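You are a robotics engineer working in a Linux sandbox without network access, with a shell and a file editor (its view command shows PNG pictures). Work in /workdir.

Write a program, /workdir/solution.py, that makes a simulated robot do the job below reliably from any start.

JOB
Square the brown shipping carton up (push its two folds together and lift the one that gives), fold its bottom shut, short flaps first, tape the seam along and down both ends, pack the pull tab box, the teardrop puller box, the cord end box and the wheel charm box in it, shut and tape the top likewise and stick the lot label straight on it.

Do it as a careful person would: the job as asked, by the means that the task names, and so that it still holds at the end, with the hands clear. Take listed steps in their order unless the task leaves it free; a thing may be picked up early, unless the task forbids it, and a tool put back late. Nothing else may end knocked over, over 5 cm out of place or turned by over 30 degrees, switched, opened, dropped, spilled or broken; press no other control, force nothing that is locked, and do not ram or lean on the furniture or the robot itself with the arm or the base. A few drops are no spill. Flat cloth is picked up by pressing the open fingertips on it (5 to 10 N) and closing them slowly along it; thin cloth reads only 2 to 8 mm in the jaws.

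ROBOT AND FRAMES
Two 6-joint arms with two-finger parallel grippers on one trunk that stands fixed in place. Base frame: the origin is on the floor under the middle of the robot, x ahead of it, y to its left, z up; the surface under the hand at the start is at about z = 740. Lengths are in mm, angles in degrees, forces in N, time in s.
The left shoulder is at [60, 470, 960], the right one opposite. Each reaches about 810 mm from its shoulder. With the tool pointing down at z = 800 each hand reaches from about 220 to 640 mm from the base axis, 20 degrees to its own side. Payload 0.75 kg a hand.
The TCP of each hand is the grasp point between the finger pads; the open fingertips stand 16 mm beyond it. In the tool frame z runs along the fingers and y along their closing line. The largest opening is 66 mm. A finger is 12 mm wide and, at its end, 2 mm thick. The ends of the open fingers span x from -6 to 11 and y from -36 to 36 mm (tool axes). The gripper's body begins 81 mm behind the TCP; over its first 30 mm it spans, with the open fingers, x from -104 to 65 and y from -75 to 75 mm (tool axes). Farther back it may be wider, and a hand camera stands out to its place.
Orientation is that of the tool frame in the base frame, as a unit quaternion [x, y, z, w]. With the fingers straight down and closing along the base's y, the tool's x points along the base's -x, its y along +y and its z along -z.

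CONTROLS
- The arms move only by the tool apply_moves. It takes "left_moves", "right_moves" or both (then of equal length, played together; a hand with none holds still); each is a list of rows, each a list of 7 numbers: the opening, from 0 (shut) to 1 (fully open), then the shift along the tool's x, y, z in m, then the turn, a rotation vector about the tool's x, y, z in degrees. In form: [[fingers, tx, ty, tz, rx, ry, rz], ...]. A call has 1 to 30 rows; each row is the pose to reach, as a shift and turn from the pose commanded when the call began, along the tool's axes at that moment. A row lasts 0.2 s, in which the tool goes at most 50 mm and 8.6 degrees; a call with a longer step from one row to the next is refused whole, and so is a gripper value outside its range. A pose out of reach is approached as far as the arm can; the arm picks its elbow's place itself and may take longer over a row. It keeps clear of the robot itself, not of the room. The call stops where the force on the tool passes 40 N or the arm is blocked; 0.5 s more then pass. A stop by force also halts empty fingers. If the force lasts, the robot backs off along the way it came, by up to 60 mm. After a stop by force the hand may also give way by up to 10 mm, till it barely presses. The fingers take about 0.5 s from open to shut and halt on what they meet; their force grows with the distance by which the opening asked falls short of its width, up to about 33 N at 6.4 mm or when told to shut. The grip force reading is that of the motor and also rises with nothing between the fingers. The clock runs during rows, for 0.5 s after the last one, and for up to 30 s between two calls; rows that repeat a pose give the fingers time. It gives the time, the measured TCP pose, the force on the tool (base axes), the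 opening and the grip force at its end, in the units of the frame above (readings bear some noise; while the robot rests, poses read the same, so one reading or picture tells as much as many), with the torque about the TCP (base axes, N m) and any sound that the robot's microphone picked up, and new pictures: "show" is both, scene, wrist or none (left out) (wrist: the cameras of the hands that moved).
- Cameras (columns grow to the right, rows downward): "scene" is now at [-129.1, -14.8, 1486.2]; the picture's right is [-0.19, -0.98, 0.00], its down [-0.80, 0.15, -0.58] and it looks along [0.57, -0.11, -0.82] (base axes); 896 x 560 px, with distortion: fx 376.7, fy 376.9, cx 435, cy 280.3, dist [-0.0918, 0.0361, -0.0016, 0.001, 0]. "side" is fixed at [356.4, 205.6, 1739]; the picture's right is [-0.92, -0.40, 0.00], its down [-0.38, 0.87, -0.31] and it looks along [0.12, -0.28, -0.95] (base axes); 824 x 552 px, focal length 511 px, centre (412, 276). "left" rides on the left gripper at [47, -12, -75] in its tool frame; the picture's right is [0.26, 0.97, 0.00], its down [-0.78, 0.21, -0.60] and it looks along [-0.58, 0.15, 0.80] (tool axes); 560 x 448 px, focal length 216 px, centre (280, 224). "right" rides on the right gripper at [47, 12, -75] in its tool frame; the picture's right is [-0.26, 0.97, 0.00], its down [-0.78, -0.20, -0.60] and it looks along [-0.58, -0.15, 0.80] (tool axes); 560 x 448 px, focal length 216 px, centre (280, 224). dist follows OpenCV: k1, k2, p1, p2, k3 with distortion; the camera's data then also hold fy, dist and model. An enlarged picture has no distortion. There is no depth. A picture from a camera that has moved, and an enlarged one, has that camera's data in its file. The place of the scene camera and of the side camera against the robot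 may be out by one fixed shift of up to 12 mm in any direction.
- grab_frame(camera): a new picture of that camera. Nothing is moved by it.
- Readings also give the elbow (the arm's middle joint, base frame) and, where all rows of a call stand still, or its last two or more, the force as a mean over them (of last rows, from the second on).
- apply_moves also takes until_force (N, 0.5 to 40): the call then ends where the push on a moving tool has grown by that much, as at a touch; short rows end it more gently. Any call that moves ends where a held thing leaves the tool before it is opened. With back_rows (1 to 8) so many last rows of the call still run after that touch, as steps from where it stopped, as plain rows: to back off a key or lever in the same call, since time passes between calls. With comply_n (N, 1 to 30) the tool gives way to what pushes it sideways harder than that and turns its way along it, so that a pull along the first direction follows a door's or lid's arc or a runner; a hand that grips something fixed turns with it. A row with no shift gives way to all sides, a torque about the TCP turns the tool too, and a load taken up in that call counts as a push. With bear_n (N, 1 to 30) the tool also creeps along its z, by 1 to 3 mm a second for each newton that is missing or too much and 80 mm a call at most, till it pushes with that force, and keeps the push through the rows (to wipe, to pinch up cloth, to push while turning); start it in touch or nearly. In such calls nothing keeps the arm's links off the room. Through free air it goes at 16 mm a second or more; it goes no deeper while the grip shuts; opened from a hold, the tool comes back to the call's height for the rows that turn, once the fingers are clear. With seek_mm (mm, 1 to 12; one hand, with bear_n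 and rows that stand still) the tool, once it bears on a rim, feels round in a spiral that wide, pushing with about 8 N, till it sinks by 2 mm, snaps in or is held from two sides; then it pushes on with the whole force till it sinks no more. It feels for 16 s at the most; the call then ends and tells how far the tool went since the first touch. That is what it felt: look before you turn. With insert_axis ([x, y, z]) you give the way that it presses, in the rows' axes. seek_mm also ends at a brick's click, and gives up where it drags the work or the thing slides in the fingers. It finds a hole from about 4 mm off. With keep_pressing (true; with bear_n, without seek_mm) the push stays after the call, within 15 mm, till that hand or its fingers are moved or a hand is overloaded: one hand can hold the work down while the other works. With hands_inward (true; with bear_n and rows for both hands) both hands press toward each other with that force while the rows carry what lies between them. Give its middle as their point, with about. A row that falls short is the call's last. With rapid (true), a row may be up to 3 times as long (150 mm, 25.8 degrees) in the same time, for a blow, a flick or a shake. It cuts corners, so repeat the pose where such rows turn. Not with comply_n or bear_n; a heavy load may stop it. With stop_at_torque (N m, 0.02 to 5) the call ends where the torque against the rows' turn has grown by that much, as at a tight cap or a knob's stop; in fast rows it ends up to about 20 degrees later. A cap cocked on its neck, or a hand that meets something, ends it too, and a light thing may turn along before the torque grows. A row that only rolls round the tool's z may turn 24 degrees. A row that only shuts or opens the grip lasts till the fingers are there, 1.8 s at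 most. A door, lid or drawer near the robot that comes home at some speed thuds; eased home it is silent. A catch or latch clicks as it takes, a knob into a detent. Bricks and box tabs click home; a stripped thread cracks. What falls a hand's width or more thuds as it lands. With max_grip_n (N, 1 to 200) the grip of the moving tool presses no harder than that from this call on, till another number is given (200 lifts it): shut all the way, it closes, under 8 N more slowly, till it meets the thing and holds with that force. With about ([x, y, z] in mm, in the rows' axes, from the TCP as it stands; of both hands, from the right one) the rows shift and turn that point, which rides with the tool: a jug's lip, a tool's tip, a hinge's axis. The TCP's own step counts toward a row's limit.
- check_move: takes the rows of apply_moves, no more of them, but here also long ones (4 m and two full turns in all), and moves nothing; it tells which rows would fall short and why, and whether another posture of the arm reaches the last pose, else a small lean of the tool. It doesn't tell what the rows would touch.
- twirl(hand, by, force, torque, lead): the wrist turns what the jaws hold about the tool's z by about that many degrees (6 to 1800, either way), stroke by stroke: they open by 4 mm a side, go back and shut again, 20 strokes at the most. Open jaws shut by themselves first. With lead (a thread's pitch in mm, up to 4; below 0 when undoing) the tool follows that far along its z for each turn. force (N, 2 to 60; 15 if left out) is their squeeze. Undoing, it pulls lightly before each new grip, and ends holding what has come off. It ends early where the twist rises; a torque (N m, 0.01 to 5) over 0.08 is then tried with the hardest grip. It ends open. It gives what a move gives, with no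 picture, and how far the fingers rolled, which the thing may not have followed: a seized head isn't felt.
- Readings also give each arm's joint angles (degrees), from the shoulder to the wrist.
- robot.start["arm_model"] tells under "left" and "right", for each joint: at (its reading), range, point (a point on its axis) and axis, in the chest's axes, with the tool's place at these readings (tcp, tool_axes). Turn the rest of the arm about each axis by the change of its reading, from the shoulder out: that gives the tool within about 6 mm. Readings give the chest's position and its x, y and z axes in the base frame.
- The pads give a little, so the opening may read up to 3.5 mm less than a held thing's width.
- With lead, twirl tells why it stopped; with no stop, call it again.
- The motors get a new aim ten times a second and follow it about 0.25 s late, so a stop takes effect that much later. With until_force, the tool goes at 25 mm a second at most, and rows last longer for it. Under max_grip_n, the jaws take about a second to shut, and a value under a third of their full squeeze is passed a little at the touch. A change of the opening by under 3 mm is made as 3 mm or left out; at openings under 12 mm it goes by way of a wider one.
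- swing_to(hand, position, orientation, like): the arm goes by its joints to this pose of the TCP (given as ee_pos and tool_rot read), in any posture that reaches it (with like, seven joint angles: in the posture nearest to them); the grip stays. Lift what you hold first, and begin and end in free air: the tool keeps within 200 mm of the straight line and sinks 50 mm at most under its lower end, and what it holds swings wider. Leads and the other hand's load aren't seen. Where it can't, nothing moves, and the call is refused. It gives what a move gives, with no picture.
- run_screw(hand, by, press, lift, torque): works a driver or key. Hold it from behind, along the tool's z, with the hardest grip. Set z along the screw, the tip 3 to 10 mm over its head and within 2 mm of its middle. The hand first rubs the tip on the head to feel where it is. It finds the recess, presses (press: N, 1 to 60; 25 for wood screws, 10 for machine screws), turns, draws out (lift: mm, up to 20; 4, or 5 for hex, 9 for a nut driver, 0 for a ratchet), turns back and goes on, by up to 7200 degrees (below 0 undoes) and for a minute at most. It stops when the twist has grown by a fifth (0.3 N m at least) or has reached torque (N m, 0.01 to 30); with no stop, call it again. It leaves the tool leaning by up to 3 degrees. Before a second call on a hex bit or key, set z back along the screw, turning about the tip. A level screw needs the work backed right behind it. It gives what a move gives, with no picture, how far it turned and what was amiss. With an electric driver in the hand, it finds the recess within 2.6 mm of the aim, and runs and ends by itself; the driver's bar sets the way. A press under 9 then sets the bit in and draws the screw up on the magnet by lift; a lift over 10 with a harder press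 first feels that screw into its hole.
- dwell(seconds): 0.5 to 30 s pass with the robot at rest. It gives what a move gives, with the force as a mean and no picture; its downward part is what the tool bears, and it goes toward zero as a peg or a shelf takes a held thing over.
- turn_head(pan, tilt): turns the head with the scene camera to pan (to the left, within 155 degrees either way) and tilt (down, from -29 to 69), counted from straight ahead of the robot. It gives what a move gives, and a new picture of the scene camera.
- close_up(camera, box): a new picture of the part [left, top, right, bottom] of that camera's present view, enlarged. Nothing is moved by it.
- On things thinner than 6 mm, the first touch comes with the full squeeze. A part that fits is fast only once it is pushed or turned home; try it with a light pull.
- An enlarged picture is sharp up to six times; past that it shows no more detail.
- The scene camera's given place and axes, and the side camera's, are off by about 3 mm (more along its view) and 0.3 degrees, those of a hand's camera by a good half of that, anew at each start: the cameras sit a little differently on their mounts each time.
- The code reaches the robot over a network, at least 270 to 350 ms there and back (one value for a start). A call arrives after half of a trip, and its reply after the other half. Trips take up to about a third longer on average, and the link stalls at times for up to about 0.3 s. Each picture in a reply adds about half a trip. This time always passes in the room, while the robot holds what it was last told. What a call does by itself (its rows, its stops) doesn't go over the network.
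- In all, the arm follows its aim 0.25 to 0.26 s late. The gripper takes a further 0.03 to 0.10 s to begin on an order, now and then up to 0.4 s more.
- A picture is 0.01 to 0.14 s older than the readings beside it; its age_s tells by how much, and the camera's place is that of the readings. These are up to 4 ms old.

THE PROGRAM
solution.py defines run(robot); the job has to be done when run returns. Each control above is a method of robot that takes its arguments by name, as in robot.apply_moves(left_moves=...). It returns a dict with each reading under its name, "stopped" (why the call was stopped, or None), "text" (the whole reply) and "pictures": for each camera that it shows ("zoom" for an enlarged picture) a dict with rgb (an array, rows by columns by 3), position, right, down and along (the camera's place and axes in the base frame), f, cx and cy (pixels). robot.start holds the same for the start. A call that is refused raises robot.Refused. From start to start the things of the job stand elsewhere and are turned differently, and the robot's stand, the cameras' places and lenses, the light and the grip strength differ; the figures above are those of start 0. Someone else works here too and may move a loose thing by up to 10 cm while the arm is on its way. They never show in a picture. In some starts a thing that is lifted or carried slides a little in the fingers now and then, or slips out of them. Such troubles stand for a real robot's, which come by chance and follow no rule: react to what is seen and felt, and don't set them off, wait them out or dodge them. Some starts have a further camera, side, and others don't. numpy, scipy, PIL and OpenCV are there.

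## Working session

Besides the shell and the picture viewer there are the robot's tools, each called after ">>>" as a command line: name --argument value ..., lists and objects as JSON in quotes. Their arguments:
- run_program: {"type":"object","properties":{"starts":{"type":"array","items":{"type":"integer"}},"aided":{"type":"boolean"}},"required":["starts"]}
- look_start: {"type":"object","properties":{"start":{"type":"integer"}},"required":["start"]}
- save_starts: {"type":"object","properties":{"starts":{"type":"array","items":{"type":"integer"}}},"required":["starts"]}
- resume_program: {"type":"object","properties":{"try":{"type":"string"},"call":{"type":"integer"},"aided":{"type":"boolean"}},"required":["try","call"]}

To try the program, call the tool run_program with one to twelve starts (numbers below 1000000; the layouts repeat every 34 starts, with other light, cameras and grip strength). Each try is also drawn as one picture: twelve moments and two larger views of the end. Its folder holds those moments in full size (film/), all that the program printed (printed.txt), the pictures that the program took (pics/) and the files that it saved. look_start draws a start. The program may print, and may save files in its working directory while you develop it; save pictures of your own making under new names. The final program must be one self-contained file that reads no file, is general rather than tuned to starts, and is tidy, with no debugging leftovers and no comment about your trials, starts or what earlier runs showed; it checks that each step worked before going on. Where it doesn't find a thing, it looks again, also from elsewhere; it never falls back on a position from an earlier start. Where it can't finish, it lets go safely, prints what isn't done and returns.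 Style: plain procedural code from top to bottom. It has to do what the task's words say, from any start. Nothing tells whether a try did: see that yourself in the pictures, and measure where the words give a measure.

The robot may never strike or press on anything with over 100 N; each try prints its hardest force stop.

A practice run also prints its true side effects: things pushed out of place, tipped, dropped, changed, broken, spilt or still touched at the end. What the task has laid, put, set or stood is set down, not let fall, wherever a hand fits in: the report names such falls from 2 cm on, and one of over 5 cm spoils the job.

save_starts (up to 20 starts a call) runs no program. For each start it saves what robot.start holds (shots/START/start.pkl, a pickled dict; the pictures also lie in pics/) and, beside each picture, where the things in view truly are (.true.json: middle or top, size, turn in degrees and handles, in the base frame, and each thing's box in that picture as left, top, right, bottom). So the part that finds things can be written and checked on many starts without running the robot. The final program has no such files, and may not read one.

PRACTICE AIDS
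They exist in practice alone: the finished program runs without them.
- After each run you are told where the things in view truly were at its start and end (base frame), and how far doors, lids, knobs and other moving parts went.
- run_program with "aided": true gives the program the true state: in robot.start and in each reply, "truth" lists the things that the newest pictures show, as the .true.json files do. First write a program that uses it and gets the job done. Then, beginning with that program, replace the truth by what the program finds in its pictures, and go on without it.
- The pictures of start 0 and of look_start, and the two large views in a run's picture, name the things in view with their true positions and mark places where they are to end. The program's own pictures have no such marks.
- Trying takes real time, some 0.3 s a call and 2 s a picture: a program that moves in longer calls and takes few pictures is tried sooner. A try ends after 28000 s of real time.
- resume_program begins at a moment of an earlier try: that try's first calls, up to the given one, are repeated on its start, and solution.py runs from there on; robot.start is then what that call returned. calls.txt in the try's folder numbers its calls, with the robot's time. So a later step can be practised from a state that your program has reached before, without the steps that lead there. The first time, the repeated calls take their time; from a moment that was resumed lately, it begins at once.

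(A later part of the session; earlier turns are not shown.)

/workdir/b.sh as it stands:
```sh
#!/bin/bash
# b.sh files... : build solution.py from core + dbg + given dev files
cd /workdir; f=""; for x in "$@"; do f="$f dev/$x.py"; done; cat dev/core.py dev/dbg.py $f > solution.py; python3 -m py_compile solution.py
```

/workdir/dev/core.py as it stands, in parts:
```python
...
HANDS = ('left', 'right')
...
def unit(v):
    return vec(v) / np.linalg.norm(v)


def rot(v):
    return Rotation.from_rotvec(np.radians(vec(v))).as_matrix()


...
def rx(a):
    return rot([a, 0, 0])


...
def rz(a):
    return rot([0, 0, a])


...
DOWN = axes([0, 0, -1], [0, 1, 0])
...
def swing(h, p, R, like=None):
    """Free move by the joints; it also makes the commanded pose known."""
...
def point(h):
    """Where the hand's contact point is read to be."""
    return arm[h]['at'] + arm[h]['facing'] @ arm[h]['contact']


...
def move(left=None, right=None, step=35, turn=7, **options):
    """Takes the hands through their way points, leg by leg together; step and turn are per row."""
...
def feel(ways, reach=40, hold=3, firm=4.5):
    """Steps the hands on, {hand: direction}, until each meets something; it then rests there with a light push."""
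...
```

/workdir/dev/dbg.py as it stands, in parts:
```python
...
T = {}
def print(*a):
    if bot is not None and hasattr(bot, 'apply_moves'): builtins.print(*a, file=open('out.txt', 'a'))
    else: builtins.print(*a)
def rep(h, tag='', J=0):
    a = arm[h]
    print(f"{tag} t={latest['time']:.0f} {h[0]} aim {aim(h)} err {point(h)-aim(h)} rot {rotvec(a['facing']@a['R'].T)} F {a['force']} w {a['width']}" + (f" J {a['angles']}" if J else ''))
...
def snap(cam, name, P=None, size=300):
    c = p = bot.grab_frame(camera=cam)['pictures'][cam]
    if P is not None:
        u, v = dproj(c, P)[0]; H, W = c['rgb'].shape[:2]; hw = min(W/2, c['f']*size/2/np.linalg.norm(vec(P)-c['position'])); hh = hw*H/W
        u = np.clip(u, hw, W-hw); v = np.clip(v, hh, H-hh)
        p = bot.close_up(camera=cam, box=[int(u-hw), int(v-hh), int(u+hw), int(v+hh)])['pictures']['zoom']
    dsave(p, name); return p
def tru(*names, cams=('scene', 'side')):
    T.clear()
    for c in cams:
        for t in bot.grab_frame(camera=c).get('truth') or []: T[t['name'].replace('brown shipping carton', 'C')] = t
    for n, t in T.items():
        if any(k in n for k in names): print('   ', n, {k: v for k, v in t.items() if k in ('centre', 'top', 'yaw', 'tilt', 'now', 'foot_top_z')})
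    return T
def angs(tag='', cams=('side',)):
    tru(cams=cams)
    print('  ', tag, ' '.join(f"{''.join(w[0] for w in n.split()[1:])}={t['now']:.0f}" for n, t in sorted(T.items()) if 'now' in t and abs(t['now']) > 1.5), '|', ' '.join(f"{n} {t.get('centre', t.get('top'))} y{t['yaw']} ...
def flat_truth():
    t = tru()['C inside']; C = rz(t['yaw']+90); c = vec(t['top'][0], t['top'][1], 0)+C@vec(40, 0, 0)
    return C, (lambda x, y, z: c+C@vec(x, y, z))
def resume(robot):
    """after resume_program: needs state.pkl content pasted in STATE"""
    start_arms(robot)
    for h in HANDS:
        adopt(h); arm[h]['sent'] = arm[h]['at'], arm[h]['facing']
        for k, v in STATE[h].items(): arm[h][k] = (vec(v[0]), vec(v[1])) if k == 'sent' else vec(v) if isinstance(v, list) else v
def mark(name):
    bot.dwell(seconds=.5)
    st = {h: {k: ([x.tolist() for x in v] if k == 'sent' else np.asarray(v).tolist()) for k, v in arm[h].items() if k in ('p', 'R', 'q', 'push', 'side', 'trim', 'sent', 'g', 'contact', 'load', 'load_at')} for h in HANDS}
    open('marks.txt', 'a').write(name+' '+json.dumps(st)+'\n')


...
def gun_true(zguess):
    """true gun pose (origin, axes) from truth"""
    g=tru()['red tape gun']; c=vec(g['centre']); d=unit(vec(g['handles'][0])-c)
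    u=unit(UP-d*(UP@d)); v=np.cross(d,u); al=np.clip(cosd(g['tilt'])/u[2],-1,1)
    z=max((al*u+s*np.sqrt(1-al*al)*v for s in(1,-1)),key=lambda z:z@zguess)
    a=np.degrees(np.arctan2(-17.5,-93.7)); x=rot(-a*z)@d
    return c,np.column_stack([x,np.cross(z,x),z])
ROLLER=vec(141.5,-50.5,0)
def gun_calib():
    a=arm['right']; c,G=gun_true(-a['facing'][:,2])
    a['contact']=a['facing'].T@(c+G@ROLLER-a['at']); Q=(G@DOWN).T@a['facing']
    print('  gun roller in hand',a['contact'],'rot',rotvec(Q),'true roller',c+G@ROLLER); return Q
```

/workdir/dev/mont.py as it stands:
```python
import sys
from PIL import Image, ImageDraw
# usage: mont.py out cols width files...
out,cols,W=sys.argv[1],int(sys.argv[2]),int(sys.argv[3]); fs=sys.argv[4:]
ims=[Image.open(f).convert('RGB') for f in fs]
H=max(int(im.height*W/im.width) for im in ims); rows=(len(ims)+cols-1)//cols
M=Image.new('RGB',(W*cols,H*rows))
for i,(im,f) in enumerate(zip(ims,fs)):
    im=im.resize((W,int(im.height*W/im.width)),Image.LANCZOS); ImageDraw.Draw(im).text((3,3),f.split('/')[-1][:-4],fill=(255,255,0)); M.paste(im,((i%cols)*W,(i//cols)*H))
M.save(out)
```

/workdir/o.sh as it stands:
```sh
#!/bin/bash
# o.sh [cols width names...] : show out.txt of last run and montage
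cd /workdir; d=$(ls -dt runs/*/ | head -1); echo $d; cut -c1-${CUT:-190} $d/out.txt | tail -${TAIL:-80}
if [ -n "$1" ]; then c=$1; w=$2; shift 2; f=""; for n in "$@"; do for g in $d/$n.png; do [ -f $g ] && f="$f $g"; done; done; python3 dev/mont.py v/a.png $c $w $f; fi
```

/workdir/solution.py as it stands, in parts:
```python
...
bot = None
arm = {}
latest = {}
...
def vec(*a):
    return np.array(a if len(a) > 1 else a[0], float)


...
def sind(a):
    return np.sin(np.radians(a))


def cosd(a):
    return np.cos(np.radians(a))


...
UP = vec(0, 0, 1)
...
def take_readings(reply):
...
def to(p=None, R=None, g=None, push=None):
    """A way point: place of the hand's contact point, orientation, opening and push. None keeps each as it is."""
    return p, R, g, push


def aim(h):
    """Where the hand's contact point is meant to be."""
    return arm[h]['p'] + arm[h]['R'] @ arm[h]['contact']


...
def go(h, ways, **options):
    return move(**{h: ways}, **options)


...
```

View /workdir/v/a.png

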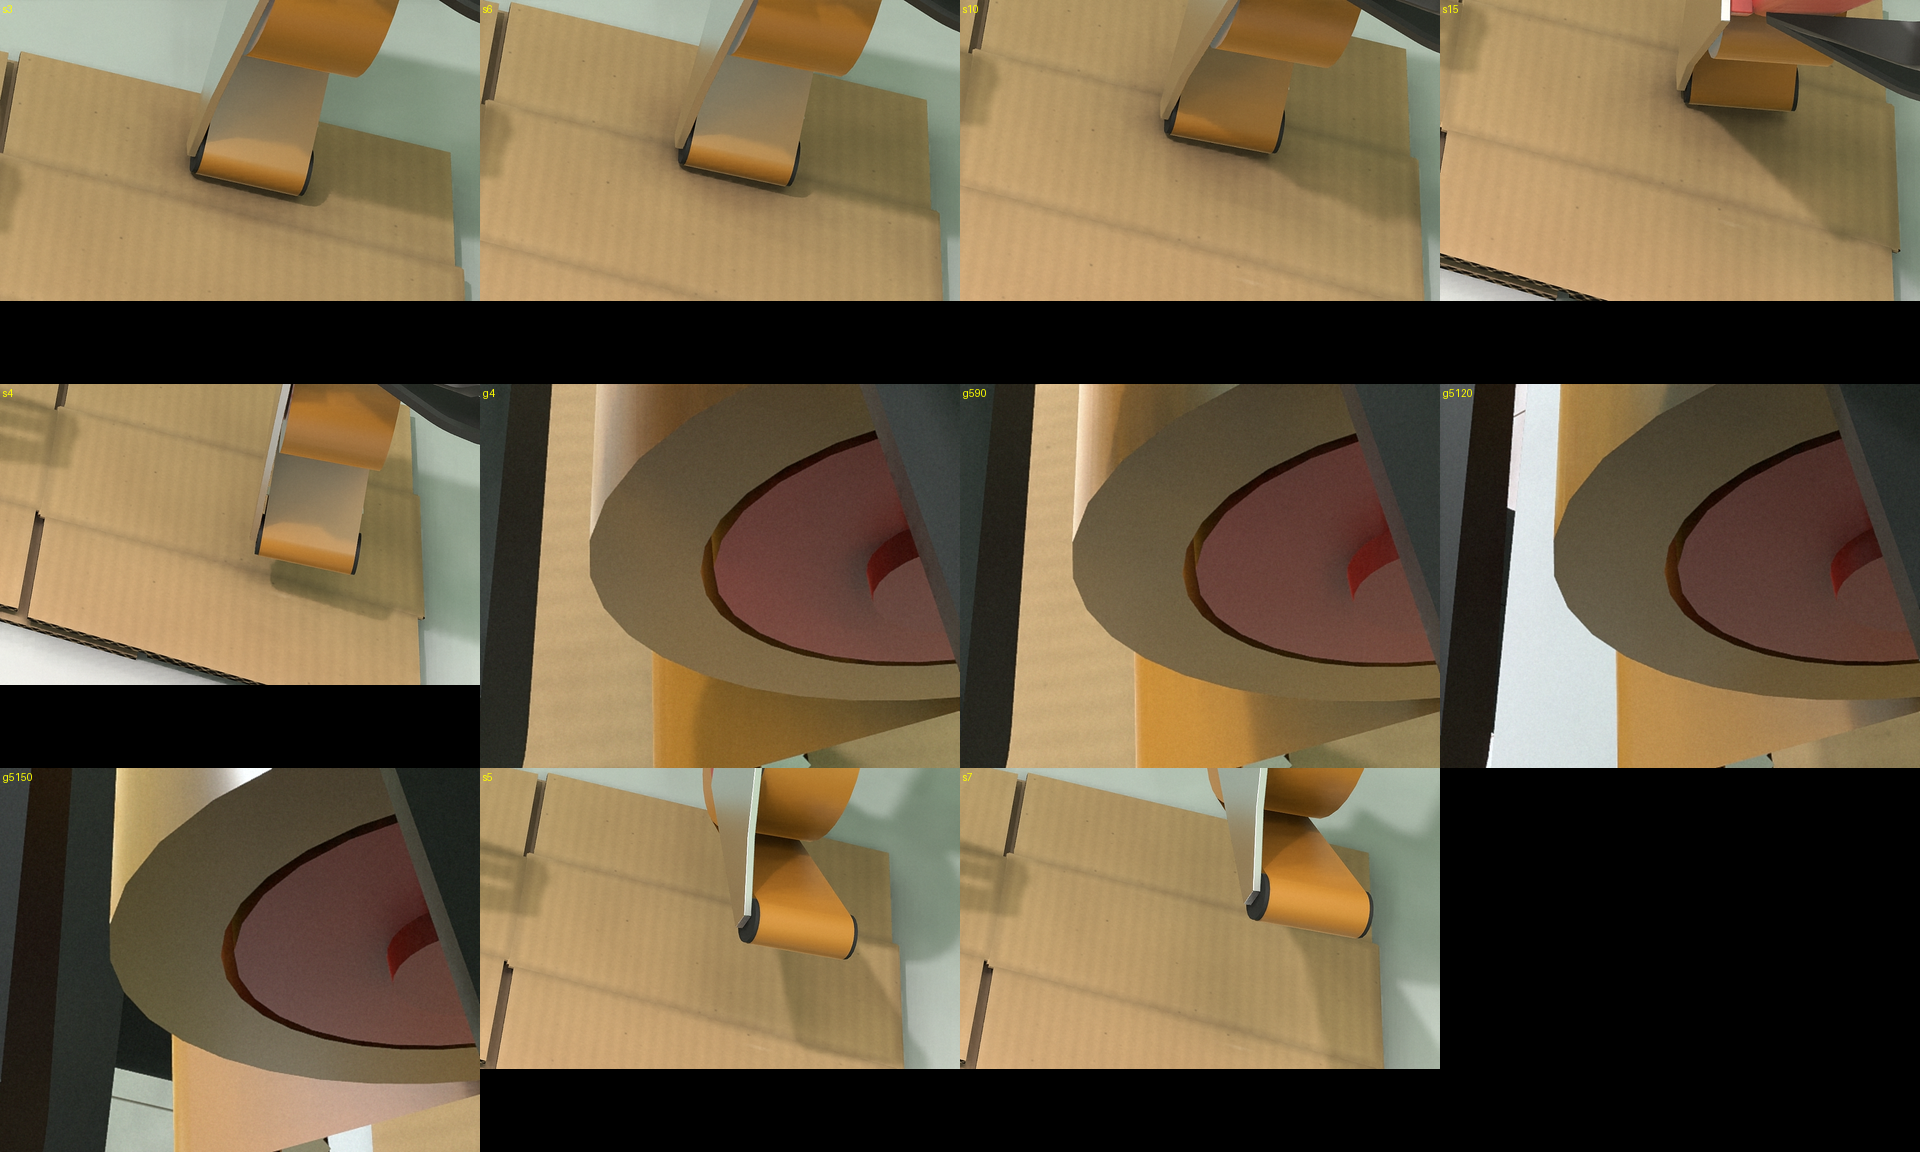

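```bash
cd /workdir && cat > r.sh <<'E'
#!/bin/bash
# r.sh run mark files... : build solution.py for a resume at that mark; prints the call number
cd /workdir; run=$1; mk=$2; shift 2
python3 - "$run" "$mk" > dev/_state.py <<'P'
import sys
run,mk=sys.argv[1:3]
import glob
d=glob.glob(f'/workdir/runs/{run}*')[0]
L=[l for l in open(d+'/marks.txt') if l.split()[0]==mk][-1]
print('import json\nSTATE=json.loads(r"""'+L.split(' ',1)[1].strip()+'""")')
import json
t=json.loads(L.split(' ',1)[1]).get('time')
c=[l.strip() for l in open(d+'/calls.txt') if 'dwell' in l and (t is None or abs(float(l.split()[1])-t)<.6)]
print(d.split('/')[-1],c,file=sys.stderr)
P
./b.sh _state "$@"
E
chmod +x r.sh
python3 - <<'E'
import re
s=open('/workdir/dev/dbg.py').read()
s=s.replace("""    bot.dwell(seconds=.5)
    st = {""","""    take_readings(bot.dwell(seconds=.5))
    st = {""").replace("""    open('marks.txt', 'a')""","""    st['time']=latest['time']; st['mem']={k:np.asarray(v).tolist() for k,v in MEM.items()}
    open('marks.txt', 'a')""").replace("T = {}\n","T = {}\nMEM = {}\n").replace("""def mark(name):""","""    for k, v in STATE.get('mem',{}).items(): MEM[k]=vec(v) if isinstance(v,list) else v
def mark(name):""")
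open('/workdir/dev/dbg.py','w').write(s)
E
cat > dev/e11.py <<'E'
def gunR(t,a):
    x=t*cosd(a)+UP*sind(a); y=-t*sind(a)+UP*cosd(a)
    return np.column_stack([x,y,np.cross(x,y)])
def run(robot):
    resume(robot); a=arm['right']
    C,W=flat_truth(); t=C@vec(-1,0,0)
    go('left',[to(aim('left')+[0,0,40],push=[0,0,0]),to([330,250,950])])
    go('right',to(aim('right')+[0,0,30])); Q=gun_calib()
    for k,(S,t,an,L) in enumerate([(W(60,35,762),C@vec(-1,0,0),70,130),(W(60,35,762),C@vec(-1,0,0),35,130),(W(0,35,762),C@vec(-1,0,0),110,60),(W(-112,-250,764),C@vec(0,1,0),50,150)]):
        go('right',to(aim('right')+[0,0,60]))
        go('right',to(S+[0,0,25],gunR(t,an)@Q)); Q=gun_calib()
        go('right',to(S+[0,0,8],gunR(t,an)@Q)); go('right',to(S),step=4); go('right',[to(push=-5*UP),to(),to()]); rep('right',J=1); gun_calib() if 0 else 0
        go('right',to(S+t*L,push=-5*UP+1.5*t),step=8); rep('right'); c,G=gun_true(-a['facing'][:,2]); print('   true',c+G@ROLLER,G[:,2],latest.get('sound'))
        go('right',to(aim('right')+[0,0,30],push=[0,0,0]),step=8)
        snap('scene',f's{k}',S+t*L/2,350); C,W=flat_truth()
    print(list(T))
E
./r.sh 027 above e11
```

```text
027_start29 ['29 36.7 s dwell', '64 65.6 s dwell']
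```

>>> resume_program --try "027_start29" --call 29 --aided true

```text
start 29: the program ran to its end; ended at 107 s after 66 calls; force stops 5, the hardest at 40 N; side effects: tape gun is still touched; picture: runs/028_start29/film.png
truly, at the start (base frame, mm): pull tab box middle [355.0, 142.0, 757.0], turned -127.0 degrees; brown shipping carton inside top [474.0, -34.0, 818.0], turned -92.0 degrees; teardrop puller box middle [342.0, 263.0, 757.0], turned 54.0 degrees; cord end box middle [557.0, 146.0, 757.0], turned -133.0 degrees; wheel charm box middle [495.0, 263.0, 757.0], turned 129.0 degrees; lot label middle [654.0, 215.0, 815.0], turned -90.0 degrees; brown shipping carton left bottom flap middle [435.0, 2.0, 748.0], turned to 0.0 degrees (shut 90.0, open 0.0); brown shipping carton front bottom flap middle [430.0, -33.0, 742.0], turned to 0.0 degrees (shut 90.0, open 0.0); brown shipping carton back bottom flap middle [425.0, -182.0, 751.0], turned to 0.0 degrees (shut 90.0, open 0.0); brown shipping carton right bottom flap middle [428.0, -218.0, 744.0], turned to -0.0 degrees (shut 90.0, open 0.0); brown shipping carton left wall middle [515.0, 0.0, 748.0], turned to 2.0 degrees (shut 90.0, open 0.0); brown shipping carton back wall middle [509.0, -185.0, 751.0], turned to 178.0 degrees (shut 90.0, open 0.0); brown shipping carton left top flap middle [595.0, -3.0, 748.0], turned to 0.0 degrees (shut 90.0, open 0.0); label feeder middle [680.0, 215.0, 777.0], turned -90.0 degrees; brown shipping carton front top flap middle [597.0, -38.0, 742.0], turned to 0.0 degrees (shut 90.0, open 0.0)
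truly, at the end (base frame, mm): brown shipping carton middle [510.0, -26.0, 742.0], turned -92.0 degrees; pull tab box middle [355.0, 142.0, 757.0], turned -127.0 degrees; brown shipping carton inside top [470.0, -24.0, 818.0], turned -92.0 degrees; teardrop puller box middle [342.0, 263.0, 757.0], turned 54.0 degrees; cord end box middle [557.0, 146.0, 757.0], turned -133.0 degrees; wheel charm box middle [495.0, 263.0, 757.0], turned 129.0 degrees; lot label middle [654.0, 215.0, 815.0], turned -90.0 degrees; red tape gun middle [496.0, -165.0, 921.0], turned -133.0 degrees; brown shipping carton back wall middle [505.0, -175.0, 751.0], turned to 178.0 degrees (shut 90.0, open 0.0); brown shipping carton back bottom flap middle [422.0, -173.0, 751.0], turned to 0.4 degrees (shut 90.0, open 0.0); brown shipping carton back top flap middle [589.0, -178.0, 751.0], turned to 0.3 degrees (shut 90.0, open 0.0); brown shipping carton right bottom flap middle [424.0, -208.0, 744.0], turned to 0.0 degrees (shut 90.0, open 0.0); brown shipping carton front bottom flap middle [426.0, -23.0, 742.0], turned to 0.0 degrees (shut 90.0, open 0.0); brown shipping carton left wall middle [511.0, 10.0, 748.0], turned to 2.0 degrees (shut 90.0, open 0.0); brown shipping carton front top flap middle [594.0, -28.0, 742.0], turned to 0.1 degrees (shut 90.0, open 0.0); brown shipping carton left bottom flap middle [431.0, 12.0, 748.0], turned to 0.3 degrees (shut 90.0, open 0.0)
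truly, parts that move: brown shipping carton left bottom flap turns from 90 (shut) to 0 (open) degrees: 0 at the start, 0 to 0.4 on the way, 0.3 at the end; brown shipping carton front bottom flap turns from 90 (shut) to 0 (open) degrees: 0 at the start, 0 to 0.1 on the way, 0 at the end; brown shipping carton back bottom flap turns from 90 (shut) to 0 (open) degrees: 0 at the start, 0 to 0.4 on the way, 0.4 at the end; brown shipping carton right bottom flap turns from 90 (shut) to 0 (open) degrees: -0 at the start, -0 to 0.1 on the way, 0 at the end; brown shipping carton left wall turns from 90 (shut) to 0 (open) degrees: 2 at the start, 2 to 2 on the way, 2 at the end; brown shipping carton back wall turns from 90 (shut) to 0 (open) degrees: 178 at the start, 178 to 178 on the way, 178 at the end; brown shipping carton left top flap turns from 90 (shut) to 0 (open) degrees: 0 at the start, 0 to 0.4 on the way, 0.2 at the end; brown shipping carton front top flap turns from 90 (shut) to 0 (open) degrees: 0 at the start, 0 to 0.1 on the way, 0.1 at the end
```

```bash
cd /workdir && CUT=210 TAIL=130 ./o.sh 2 700 s0 s1 s2 s3
```

```text
runs/028_start29/
  gun roller in hand [-169.9  -24.4   36.6] rot [  3.9 -14.2  -2.6] true roller [ 609.6 -187.7  796.3]
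  gun roller in hand [-175.5  -23.1   35.5] rot [  4.  -13.5  -3.7] true roller [575.9   0.1 786.8]
 t=51 r aim [576.2  -2.5 762. ] err [0.2 2.5 2.2] rot [-0.3 -0.8  0.5] F [-3.  -2.1  8.9] w 21.7 J [32.3 48.8 66.3 91.1 52.1 44.4]
 t=56 r aim [446.2   2.  762. ] err [-3.7  4.8  5.9] rot [ 0.2 -0.7  1. ] F [ 8.8  6.9 -1.6] w 21.7
   true [441.7   5.3 761.8] [-0.1 -1.   0. ] None
  gun roller in hand [-195.5  -31.1   27.2] rot [ 3.3 -9.4 -4.1] true roller [587.1 -16.7 774.1]
 t=68 r aim [576.2  -2.5 762. ] err [-0.   1.4 -1.7] rot [ 0.5  0.8 -0.5] F [-6.5 -5.2  3.9] w 21.7 J [ 40.3  41.8  97.2 126.   54.1 -26.3]
 t=72 r aim [446.2   2.  762. ] err [-7.   3.9 -0.5] rot [-0.1  0.6  0.4] F [ 5.5  6.8 -5.9] w 21.7
   true [445.2   3.4 763. ] [-0. -1.  0.] None
  gun roller in hand [-161.4  -32.9   35. ] rot [ -3.3 -15.5  -1.6] true roller [515.5  16.3 829.1]
stopped: stopped in row 2 (right hand): the force on the tool passed its limit at 40 N (the readings are from after the stop); the commanded pose is now the measured one
 t=86 r aim [516.2  -0.4 762. ] err [-0.8  9.9 27.8] rot [ 3.3 -1.8 -0.3] F [-15.9  -7.6   0.2] w 21.7 J [ 26.7  71.1  25.1  84.1  64.8 102.1]
stopped: stopped in row 3 (right hand): the force on the tool passed its limit at 40 N (the readings are from after the stop); the commanded pose is now the measured one
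 t=87 r aim [488.3   6.8 760.6] err [0. 0. 0.] rot [0. 0. 0.] F [-12.4  -6.7  -1.1] w 21.9
   true [483.2  10.1 763.9] [-0.1 -1.  -0.1] None
stopped: stopped in row 4 (right hand): the force on the tool passed its limit at 40 N (the readings are from after the stop); the commanded pose is now the measured one
stopped: stopped in row 3 (right hand): the force on the tool passed its limit at 40 N (the readings are from after the stop); the commanded pose is now the measured one
stopped: stopped in row 3 (right hand): the force on the tool passed its limit at 40 N (the readings are from after the stop); the commanded pose is now the measured one
  gun roller in hand [-161.9  -37.9   27.6] rot [  2.2 -11.6  -4.2] true roller [458.7   2.9 763. ]
 t=101 r aim [ 394.3 -281.3  764. ] err [ 42.2 141.4  20.2] rot [30.3 22.1 38. ] F [-2.4 -2.3  1.7] w 21.7 J [ 38.9  15.7 118.  172.8  21.2  -3. ]
 t=102 r aim [ 399.6 -131.4  764. ] err [32.8 -7.8 21. ] rot [26.2 22.1 40.6] F [ 7.9 -6.4 -1.5] w 21.7
   true [ 424.7 -151.7  767.3] [-0.7 -0.6  0.3] None
['C', 'pull tab box', 'C inside', 'teardrop puller box', 'cord end box', 'wheel charm box', 'lot label', 'red tape gun', 'C back wall', 'C back bottom flap', 'C back top flap', 'C right bottom flap', 'C front b
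```

View /workdir/v/a.png

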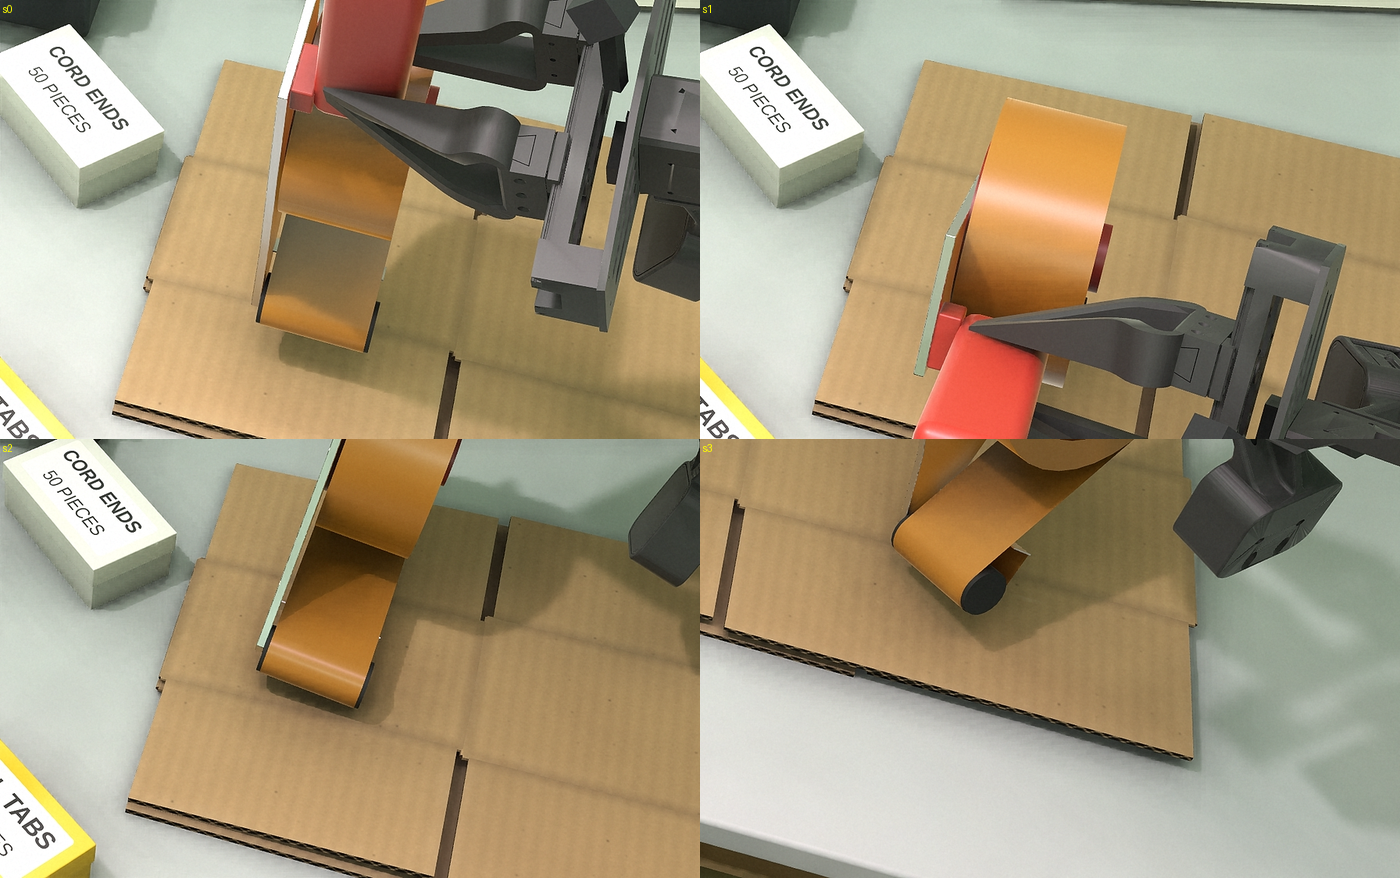

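```bash
cd /workdir
cat >> dev/dbg.py <<'E'
def carton_true():
    """centre and axes (x along length left->right wall, y front->back wall, z bottom->top) of the erected carton"""
    tru(); X=Z=None; pts=[]
    A=lambda n,k='axis': vec(T[n][k])
    print('   T',{n[2:]:(t.get('pivot'),t.get('axis'),t.get('now')) for n,t in T.items() if n.startswith('C ') and 'pivot' in t}, T.get('C'), T.get('C inside'))
E
cat > dev/e12.py <<'E'
def run(robot):
    resume(robot)
    move([to(push=[0,0,0]),to(aim('left')+[-20,0,8]),to(aim('left')+[-60,30,60]),to([380,200,930])],[to(aim('right')+[0,-40,30]),to([400,-260,930])])
    carton_true(); t=T['C inside']; C=rz(t['yaw']+90); c=vec(t['top'][0],t['top'][1],0)+C@vec(40,0,0); c[2]=815; print(c)
    for h in HANDS: arm[h]['contact']=vec(8,0,16)
    R={'left':C@rz(30)@rx(-90)@DOWN,'right':C@rz(-30)@rx(90)@DOWN}; u={'left':C[:,1],'right':-C[:,1]}
    off=C@vec(0,0,40)
    move(*[[to(c+off+u[h]*150+[0,0,60],R[h],.75),to(c+off+u[h]*135),to(c+off+u[h]*112)] for h in HANDS],step=20)
    for h in HANDS: rep(h,J=1)
    feel({h:-u[h] for h in HANDS},hold=6,reach=25)
    for h in HANDS: rep(h)
    angs(); snap('scene','s0',c,700)
    rel={h:(aim(h)-c,arm[h]['R'],arm[h]['push']) for h in HANDS}
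    def held(c1,Q): return [to(c1+Q@rel[h][0],Q@rel[h][1],push=Q@rel[h][2]) for h in HANDS]
    c1=vec(430,-70,862)
    path=[held(c+[0,0,30],np.eye(3))]+[held((c+[0,0,30])*(1-f)+c1*f+[0,0,20*f+30*np.sin(np.pi*f)],rot(C[:,1]*90*f)) for f in np.linspace(0,1,10)[1:]]
    move(*map(list,zip(*path)),step=15,turn=5)
    for h in HANDS: rep(h,J=1)
    angs(); snap('scene','s1',c1,700)
    move(*held(c1-[0,0,3],rot(C[:,1]*90)),step=6); angs()
    for h in HANDS: rep(h)
    move(*[[to(push=[0,0,0]),to(aim(h)+u[h]*30),to(aim(h)+u[h]*60+[0,0,40])] for h in HANDS],step=12)
    angs(); carton_true(); snap('scene','s2',c1,700); snap('side','d2',c1,500); snap('left','l2')
    mark('stood')
E
./r.sh 023 over e12
```

```text
023_start29 ['25 29.0 s dwell', '59 125.6 s dwell', '63 128.7 s dwell']
```

>>> resume_program --try "023_start29" --call 63 --aided true

```text
start 29: the program ran to its end; ended at 163 s after 27 calls; force stops 1, the hardest at 40 N; side effects: none; picture: runs/029_start29/film.png
truly, at the start (base frame, mm): pull tab box middle [355.0, 142.0, 757.0], turned -127.0 degrees; brown shipping carton inside top [474.0, -34.0, 818.0], turned -92.0 degrees; teardrop puller box middle [342.0, 263.0, 757.0], turned 54.0 degrees; cord end box middle [557.0, 146.0, 757.0], turned -133.0 degrees; wheel charm box middle [495.0, 263.0, 757.0], turned 129.0 degrees; lot label middle [654.0, 215.0, 815.0], turned -90.0 degrees; brown shipping carton left bottom flap middle [435.0, 2.0, 748.0], turned to 0.0 degrees (shut 90.0, open 0.0); brown shipping carton front bottom flap middle [430.0, -33.0, 742.0], turned to 0.0 degrees (shut 90.0, open 0.0); brown shipping carton back bottom flap middle [425.0, -182.0, 751.0], turned to 0.0 degrees (shut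 90.0, open 0.0); brown shipping carton right bottom flap middle [428.0, -218.0, 744.0], turned to -0.0 degrees (shut 90.0, open 0.0); brown shipping carton left wall middle [515.0, 0.0, 748.0], turned to 2.0 degrees (shut 90.0, open 0.0); brown shipping carton back wall middle [509.0, -185.0, 751.0], turned to 178.0 degrees (shut 90.0, open 0.0); brown shipping carton left top flap middle [595.0, -3.0, 748.0], turned to 0.0 degrees (shut 90.0, open 0.0); label feeder middle [680.0, 215.0, 777.0], turned -90.0 degrees; brown shipping carton front top flap middle [597.0, -38.0, 742.0], turned to 0.0 degrees (shut 90.0, open 0.0)
truly, at the end (base frame, mm): brown shipping carton middle [418.0, -8.0, 742.0], turned -61.0 degrees; pull tab box middle [355.0, 142.0, 757.0], turned -127.0 degrees; teardrop puller box middle [342.0, 263.0, 757.0], turned 54.0 degrees; cord end box middle [561.0, 175.0, 757.0], turned -135.0 degrees; wheel charm box middle [495.0, 263.0, 757.0], turned 129.0 degrees; lot label middle [654.0, 215.0, 815.0], turned -90.0 degrees; brown shipping carton left top flap middle [453.0, 94.0, 809.0], turned to -0.3 degrees (shut 90.0, open 0.0); brown shipping carton left wall middle [383.0, 55.0, 809.0], turned to 58.4 degrees (shut 90.0, open 0.0); brown shipping carton right bottom flap middle [423.0, -179.0, 806.0], turned to -0.5 degrees (shut 90.0, open 0.0); brown shipping carton back top flap middle [530.0, -36.0, 872.0], turned to 1.5 degrees (shut 90.0, open 0.0); brown shipping carton right wall middle [492.0, -140.0, 807.0], turned to 58.4 degrees (shut 90.0, open 0.0); brown shipping carton back bottom flap middle [384.0, -118.0, 872.0], turned to 1.3 degrees (shut 90.0, open 0.0); brown shipping carton front top flap middle [492.0,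 33.0, 743.0], turned to 1.3 degrees (shut 90.0, open 0.0); brown shipping carton back wall middle [457.0, -77.0, 873.0], turned to 121.6 degrees (shut 90.0, open 0.0); brown shipping carton left bottom flap middle [313.0, 16.0, 809.0], turned to -1.1 degrees (shut 90.0, open 0.0); brown shipping carton right top flap middle [562.0, -101.0, 806.0], turned to 0.0 degrees (shut 90.0, open 0.0)
truly, parts that move: brown shipping carton left bottom flap turns from 90 (shut) to 0 (open) degrees: 0 at the start, -1.7 to 0.1 on the way, -1.1 at the end; brown shipping carton front bottom flap turns from 90 (shut) to 0 (open) degrees: 0 at the start, -0.1 to 0.5 on the way, -0 at the end; brown shipping carton back bottom flap turns from 90 (shut) to 0 (open) degrees: 0 at the start, 0 to 1.4 on the way, 1.3 at the end; brown shipping carton right bottom flap turns from 90 (shut) to 0 (open) degrees: -0 at the start, -1.5 to -0 on the way, -0.5 at the end; brown shipping carton left wall turns from 90 (shut) to 0 (open) degrees: 2 at the start, 2 to 135 on the way, 58.4 at the end; brown shipping carton back wall turns from 90 (shut) to 0 (open) degrees: 178 at the start, 45 to 178 on the way, 121.6 at the end; brown shipping carton left top flap turns from 90 (shut) to 0 (open) degrees: 0 at the start, -0.3 to 5.1 on the way, -0.3 at the end; brown shipping carton front top flap turns from 90 (shut) to 0 (open) degrees: 0 at the start, 0 to 1.3 on the way, 1.3 at the end
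```

```bash
cd /workdir && CUT=1200 TAIL=130 ./o.sh 3 640 s0 s1 s2 d2 l2
```

```text
runs/029_start29/
   T {'left bottom flap': ([490.0, 92.0, 819.0], [0.0, 0.0, 1.0], -1.2), 'right bottom flap': ([485.0, -132.0, 819.0], [0.0, 0.0, -1.0], -0.5), 'right wall': ([527.0, -131.0, 743.0], [-1.0, 0.02, 0.0], 90.0), 'back bottom flap': ([484.0, -20.0, 895.0], [-0.02, -1.0, 0.0], 1.3), 'left wall': ([531.0, 90.0, 894.0], [-1.0, 0.02, 0.0], 90.0), 'back wall': ([527.0, -130.0, 893.0], [-1.0, 0.02, 0.0], 90.0), 'right top flap': ([569.0, -133.0, 818.0], [0.0, 0.0, 1.0], -0.0), 'left top flap': ([573.0, 90.0, 819.0], [0.0, 0.0, -1.0], 1.3), 'front bottom flap': ([483.0, -20.0, 742.0], [0.02, 1.0, 0.0], -0.0)} {'name': 'brown shipping carton', 'centre': [529.0, -21.0, 742.0], 'size': [220.0, 91.0, 4.0], 'yaw': -91.0, 'tilt': 0, 'foot_top_z': [740.0, 744.0]} {'name': 'brown shipping carton inside', 'top': [490.0, -20.0, 818.0], 'size': [208.0, 138.0], 'yaw': -91.0}
[530.  -20.7 815. ]
 t=140 l aim [531.9  91.3 855. ] err [ 1.3 -2.7 12.4] rot [-1.3 -0.5  0.2] F [-8.4  4.   6.2] w 49.8 J [ 26.7  47.8 100.4 141.9  65.5 -70.8]
 t=140 r aim [ 528.  -132.7  855. ] err [ 2.4  2.4 13. ] rot [ 1.2 -1.2  0.4] F [-8.  -4.   5.2] w 50.0 J [ 22.2  45.7 106.3 139.8  69.6 -72.9]
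   lag left 3.0 [538.1  86.1 866.9] [-10.1   7.3   5.7]
   lag right 3.9 [ 536.1 -128.7  867.9] [-7.8 -6.   4.7]
   lag left 10.0 [542.   85.1 867. ] [-10.5   9.4   6.7]
   lag right 11.9 [ 544.  -128.8  867.9] [-7.9 -8.6  6.4]
   lag left 16.5 [548.2  83.5 867. ] [-11.   12.3   7.4]
   lag right 20.8 [ 551.  -129.9  867.9] [ -7.7 -10.9   6. ]
 t=144 l aim [531.8  83.8 855. ] err [ 4.1  0.4 11.6] rot [-0.7 -1.9 -0.4] F [ 7.9  3.2 -1.4] w 49.0
 t=144 r aim [ 528.1 -129.5  855. ] err [7.2 0.4 9.3] rot [ 0.2 -2.6  0.7] F [ 8.1 -4.4 -0.7] w 49.8
    bw=96 lw=84 rw=84 | C [532.0, -24.0, 742.0] y-90.0 t0 C inside [492.0, -24.0, 818.0] y-90.0 tNone
 t=151 l aim [471.8  33.8 882. ] err [-12.1 -21.4  22.3] rot [-3.6  0.5 -1.2] F [-10.8   6.7   2.7] w 49.8 J [32.6 38.6 84.7 81.  51.7 67.5]
 t=151 r aim [ 468.1 -179.5  882. ] err [-3.7 21.6 18. ] rot [ 3.1 -1.   1.4] F [-9.7 -1.3  2.5] w 50.0 J [ 16.   29.3 103.   79.   60.9  53.3]
    bw=107 lw=73 rw=73 | C [407.0, -43.0, 742.0] y-64.0 t0 C inside [372.0, -60.0, 818.0] y-64.0 tNone
    btf=2 bw=126 lw=54 | C [407.0, -43.0, 742.0] y-64.0 t0 C inside [372.0, -60.0, 818.0] y-64.0 tNone
 t=154 l aim [471.8  33.8 859. ] err [-13.  -21.8  21.4] rot [-3.7 -0.1 -1.1] F [ 2.1 -0.2  3.9] w 49.8
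 t=154 r aim [ 468.1 -179.5  859. ] err [-2.5 21.3 17.8] rot [ 3.3 -1.5  0.9] F [ 1.5 -0.4  4.2] w 50.0
    bw=122 lw=58 rw=58 | C [418.0, -8.0, 742.0] y-61.0 t0 C inside [384.0, -28.0, 818.0] y-61.0 tNone
   T {'left top flap': ([419.0, 75.0, 809.0], [-0.26, 0.46, -0.85], -0.3), 'left wall': ([403.0, 19.0, 872.0], [-0.87, -0.49, 0.0], 58.4), 'right bottom flap': ([456.0, -160.0, 806.0], [-0.26, 0.46, -0.85], -0.5), 'back top flap': ([497.0, -54.0, 873.0], [-0.49, 0.87, 0.0], 1.5), 'right wall': ([472.0, -104.0, 743.0], [-0.87, -0.49, 0.0], 58.4), 'front top flap': ([458.0, 14.0, 742.0], [0.49, -0.87, 0.0], 1.3), 'back bottom flap': ([417.0, -99.0, 873.0], [0.49, -0.87, 0.0], 1.3), 'back wall': ([511.0, -173.0, 871.0], [-0.87, -0.49, 0.0], 121.6), 'left bottom flap': ([347.0, 34.0, 809.0], [0.26, -0.46, 0.85], -1.1)} {'name': 'brown shipping carton', 'centre': [418.0, -8.0, 742.0], 'size': [220.0, 91.0, 4.0], 'yaw': -61.0, 'tilt': 0, 'foot_top_z': [740.0, 743.0]} {'name': 'brown shipping carton inside', 'top': [384.0, -28.0, 818.0], 'size': [208.0, 138.0], 'yaw': -61.0}
```

View /workdir/v/a.png

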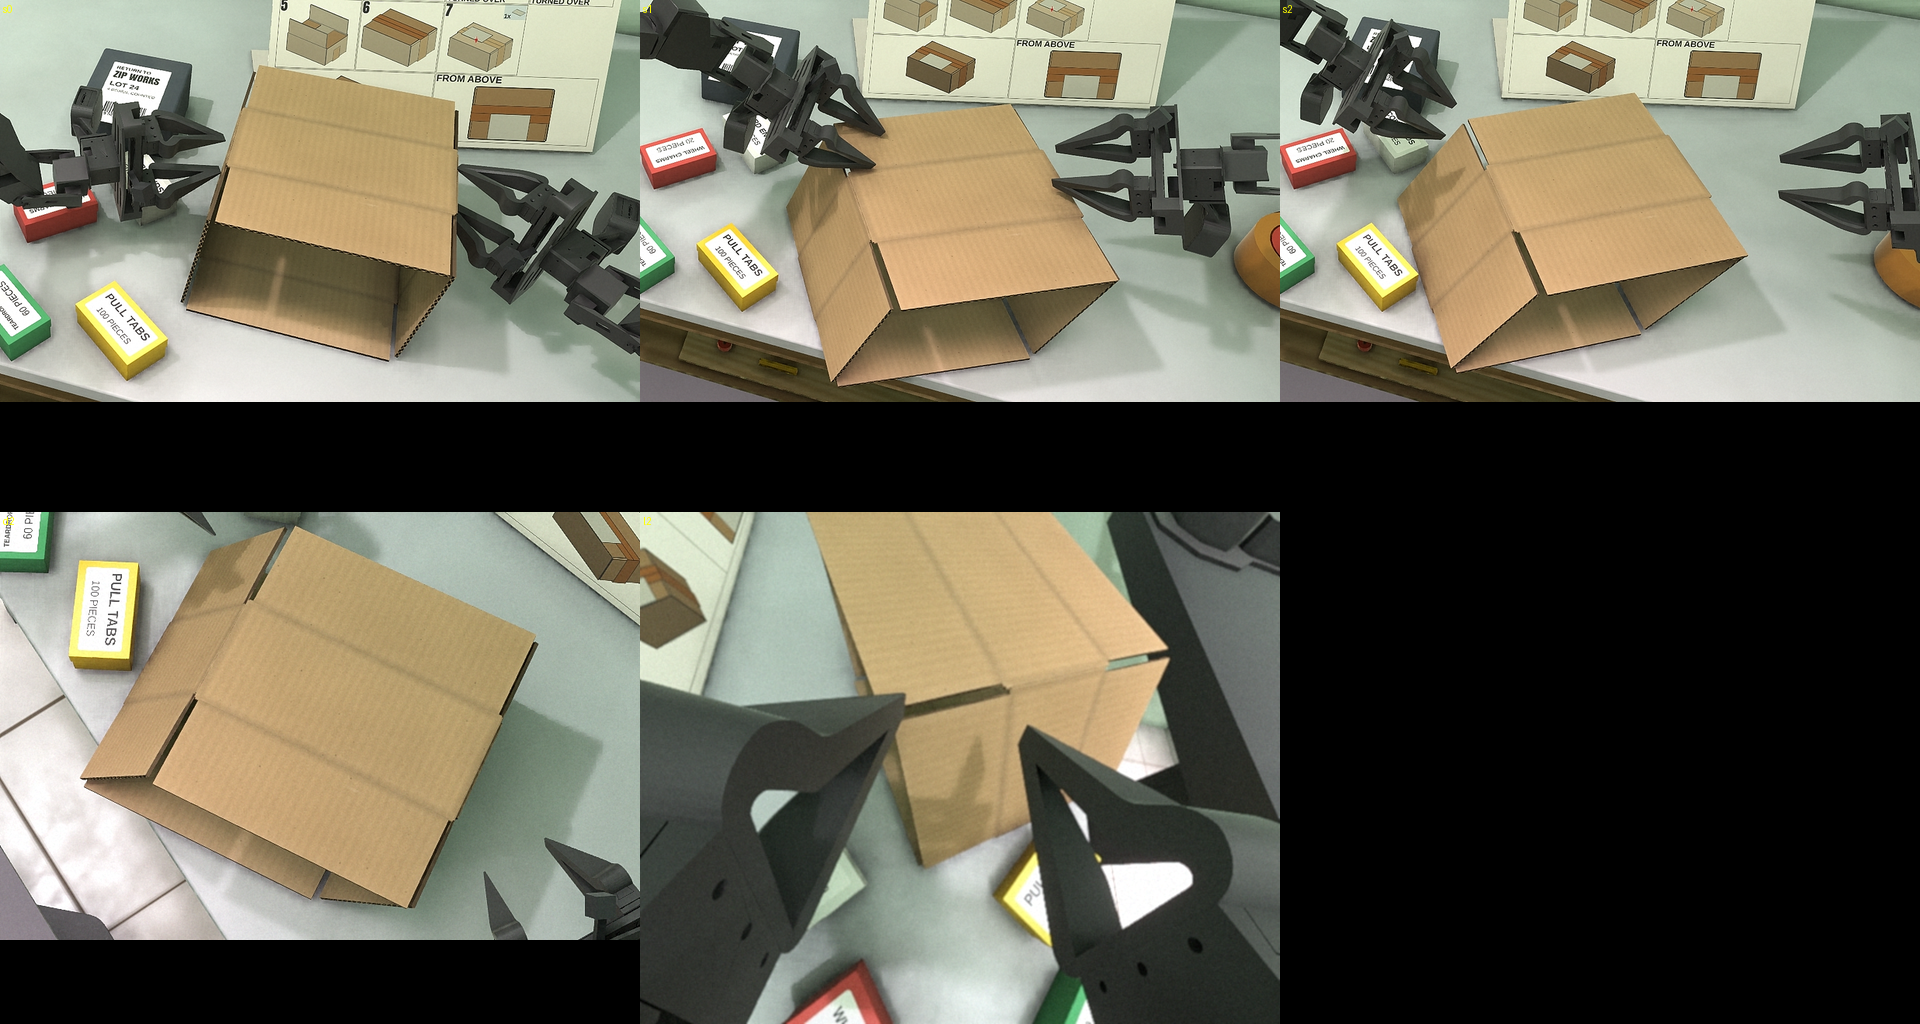

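```bash
cd /workdir && cat >> dev/core.py <<'E'
def press(pushes, tries=4, within=2.0):
    """Lets the hands, {hand: force}, go on along their forces until they are held up, and keeps those forces."""
    move(**{h: [to(push=f), to()] for h, f in pushes.items()})
    for _ in range(tries):
        ahead = {h: (point(h) - aim(h)) @ unit(f) for h, f in pushes.items()}
        if max(map(abs, ahead.values())) < within:
            return True
        if not move(**{h: [to(aim(h) + ahead[h] * unit(f)), to()] for h, f in pushes.items()}, step=8):
            return False
    return False


E
python3 - <<'E'
s=open('/workdir/dev/e12.py').read()
s=s.replace("    carton_true(); t=","    for h in HANDS: swing(h,arm[h]['p'],arm[h]['R'])\n    tru(); t=")
s=s.replace("off=C@vec(0,0,40)","off=C@vec(0,0,25)").replace(".75)",".7)")
s=s.replace("feel({h:-u[h] for h in HANDS},hold=6,reach=25)","print(press({h:-6*u[h] for h in HANDS}))")
s=s.replace("""    move(*map(list,zip(*path)),step=15,turn=5)""","""    for k in (0,1,4,7):
        move(*map(list,zip(*path[k:{0:1}.get(k,k+3)])),step=15,turn=5); angs(); rep('left'); rep('right')""")
open('/workdir/dev/e12.py','w').write(s)
E
./r.sh 023 over e12
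```

```text
023_start29 ['25 29.0 s dwell', '59 125.6 s dwell', '63 128.7 s dwell']
```

>>> resume_program --try "023_start29" --call 63 --aided true

```text
start 29: the program ran to its end; ended at 168 s after 34 calls; force stops 0; side effects: none; picture: runs/030_start29/film.png
truly, at the start (base frame, mm): pull tab box middle [355.0, 142.0, 757.0], turned -127.0 degrees; brown shipping carton inside top [474.0, -34.0, 818.0], turned -92.0 degrees; teardrop puller box middle [342.0, 263.0, 757.0], turned 54.0 degrees; cord end box middle [557.0, 146.0, 757.0], turned -133.0 degrees; wheel charm box middle [495.0, 263.0, 757.0], turned 129.0 degrees; lot label middle [654.0, 215.0, 815.0], turned -90.0 degrees; brown shipping carton left bottom flap middle [435.0, 2.0, 748.0], turned to 0.0 degrees (shut 90.0, open 0.0); brown shipping carton front bottom flap middle [430.0, -33.0, 742.0], turned to 0.0 degrees (shut 90.0, open 0.0); brown shipping carton back bottom flap middle [425.0, -182.0, 751.0], turned to 0.0 degrees (shut 90.0, open 0.0); brown shipping carton right bottom flap middle [428.0, -218.0, 744.0], turned to -0.0 degrees (shut 90.0, open 0.0); brown shipping carton left wall middle [515.0, 0.0, 748.0], turned to 2.0 degrees (shut 90.0, open 0.0); brown shipping carton back wall middle [509.0, -185.0, 751.0], turned to 178.0 degrees (shut 90.0, open 0.0); brown shipping carton left top flap middle [595.0, -3.0, 748.0], turned to 0.0 degrees (shut 90.0, open 0.0); label feeder middle [680.0, 215.0, 777.0], turned -90.0 degrees; brown shipping carton front top flap middle [597.0, -38.0, 742.0], turned to 0.0 degrees (shut 90.0, open 0.0)
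truly, at the end (base frame, mm): brown shipping carton middle [377.0, 31.0, 742.0], turned -73.0 degrees; pull tab box middle [352.0, 179.0, 757.0], turned -148.0 degrees; teardrop puller box middle [342.0, 263.0, 757.0], turned 54.0 degrees; cord end box middle [561.0, 175.0, 757.0], turned -135.0 degrees; wheel charm box middle [504.0, 242.0, 757.0], turned 128.0 degrees; lot label middle [654.0, 215.0, 815.0], turned -90.0 degrees; brown shipping carton left top flap middle [433.0, 121.0, 806.0], turned to 0.4 degrees (shut 90.0, open 0.0); brown shipping carton left wall middle [357.0, 97.0, 806.0], turned to 55.3 degrees (shut 90.0, open 0.0); brown shipping carton back top flap middle [483.0, -25.0, 868.0], turned to 1.5 degrees (shut 90.0, open 0.0); brown shipping carton front top flap middle [457.0, 57.0, 743.0], turned to 1.3 degrees (shut 90.0, open 0.0); brown shipping carton back wall middle [403.0, -50.0, 869.0], turned to 124.7 degrees (shut 90.0, open 0.0); brown shipping carton right wall middle [423.0, -116.0, 804.0], turned to 55.3 degrees (shut 90.0, open 0.0); brown shipping carton right bottom flap middle [347.0, -140.0, 804.0], turned to -0.5 degrees (shut 90.0, open 0.0); brown shipping carton right top flap middle [500.0, -92.0, 804.0], turned to 0.0 degrees (shut 90.0, open 0.0); brown shipping carton left bottom flap middle [280.0, 74.0, 807.0], turned to -1.0 degrees (shut 90.0, open 0.0); brown shipping carton back bottom flap middle [323.0, -75.0, 868.0], turned to 1.3 degrees (shut 90.0, open 0.0)
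truly, parts that move: brown shipping carton left bottom flap turns from 90 (shut) to 0 (open) degrees: 0 at the start, -1.2 to 0 on the way, -1 at the end; brown shipping carton front bottom flap turns from 90 (shut) to 0 (open) degrees: 0 at the start, 0 to 0 on the way, 0 at the end; brown shipping carton back bottom flap turns from 90 (shut) to 0 (open) degrees: 0 at the start, 0 to 1.3 on the way, 1.3 at the end; brown shipping carton right bottom flap turns from 90 (shut) to 0 (open) degrees: -0 at the start, -0.5 to -0 on the way, -0.5 at the end; brown shipping carton left wall turns from 90 (shut) to 0 (open) degrees: 2 at the start, 2 to 90 on the way, 55.3 at the end; brown shipping carton back wall turns from 90 (shut) to 0 (open) degrees: 178 at the start, 90 to 178 on the way, 124.7 at the end; brown shipping carton left top flap turns from 90 (shut) to 0 (open) degrees: 0 at the start, 0 to 1.4 on the way, 0.4 at the end; brown shipping carton front top flap turns from 90 (shut) to 0 (open) degrees: 0 at the start, 0 to 1.3 on the way, 1.3 at the end
```

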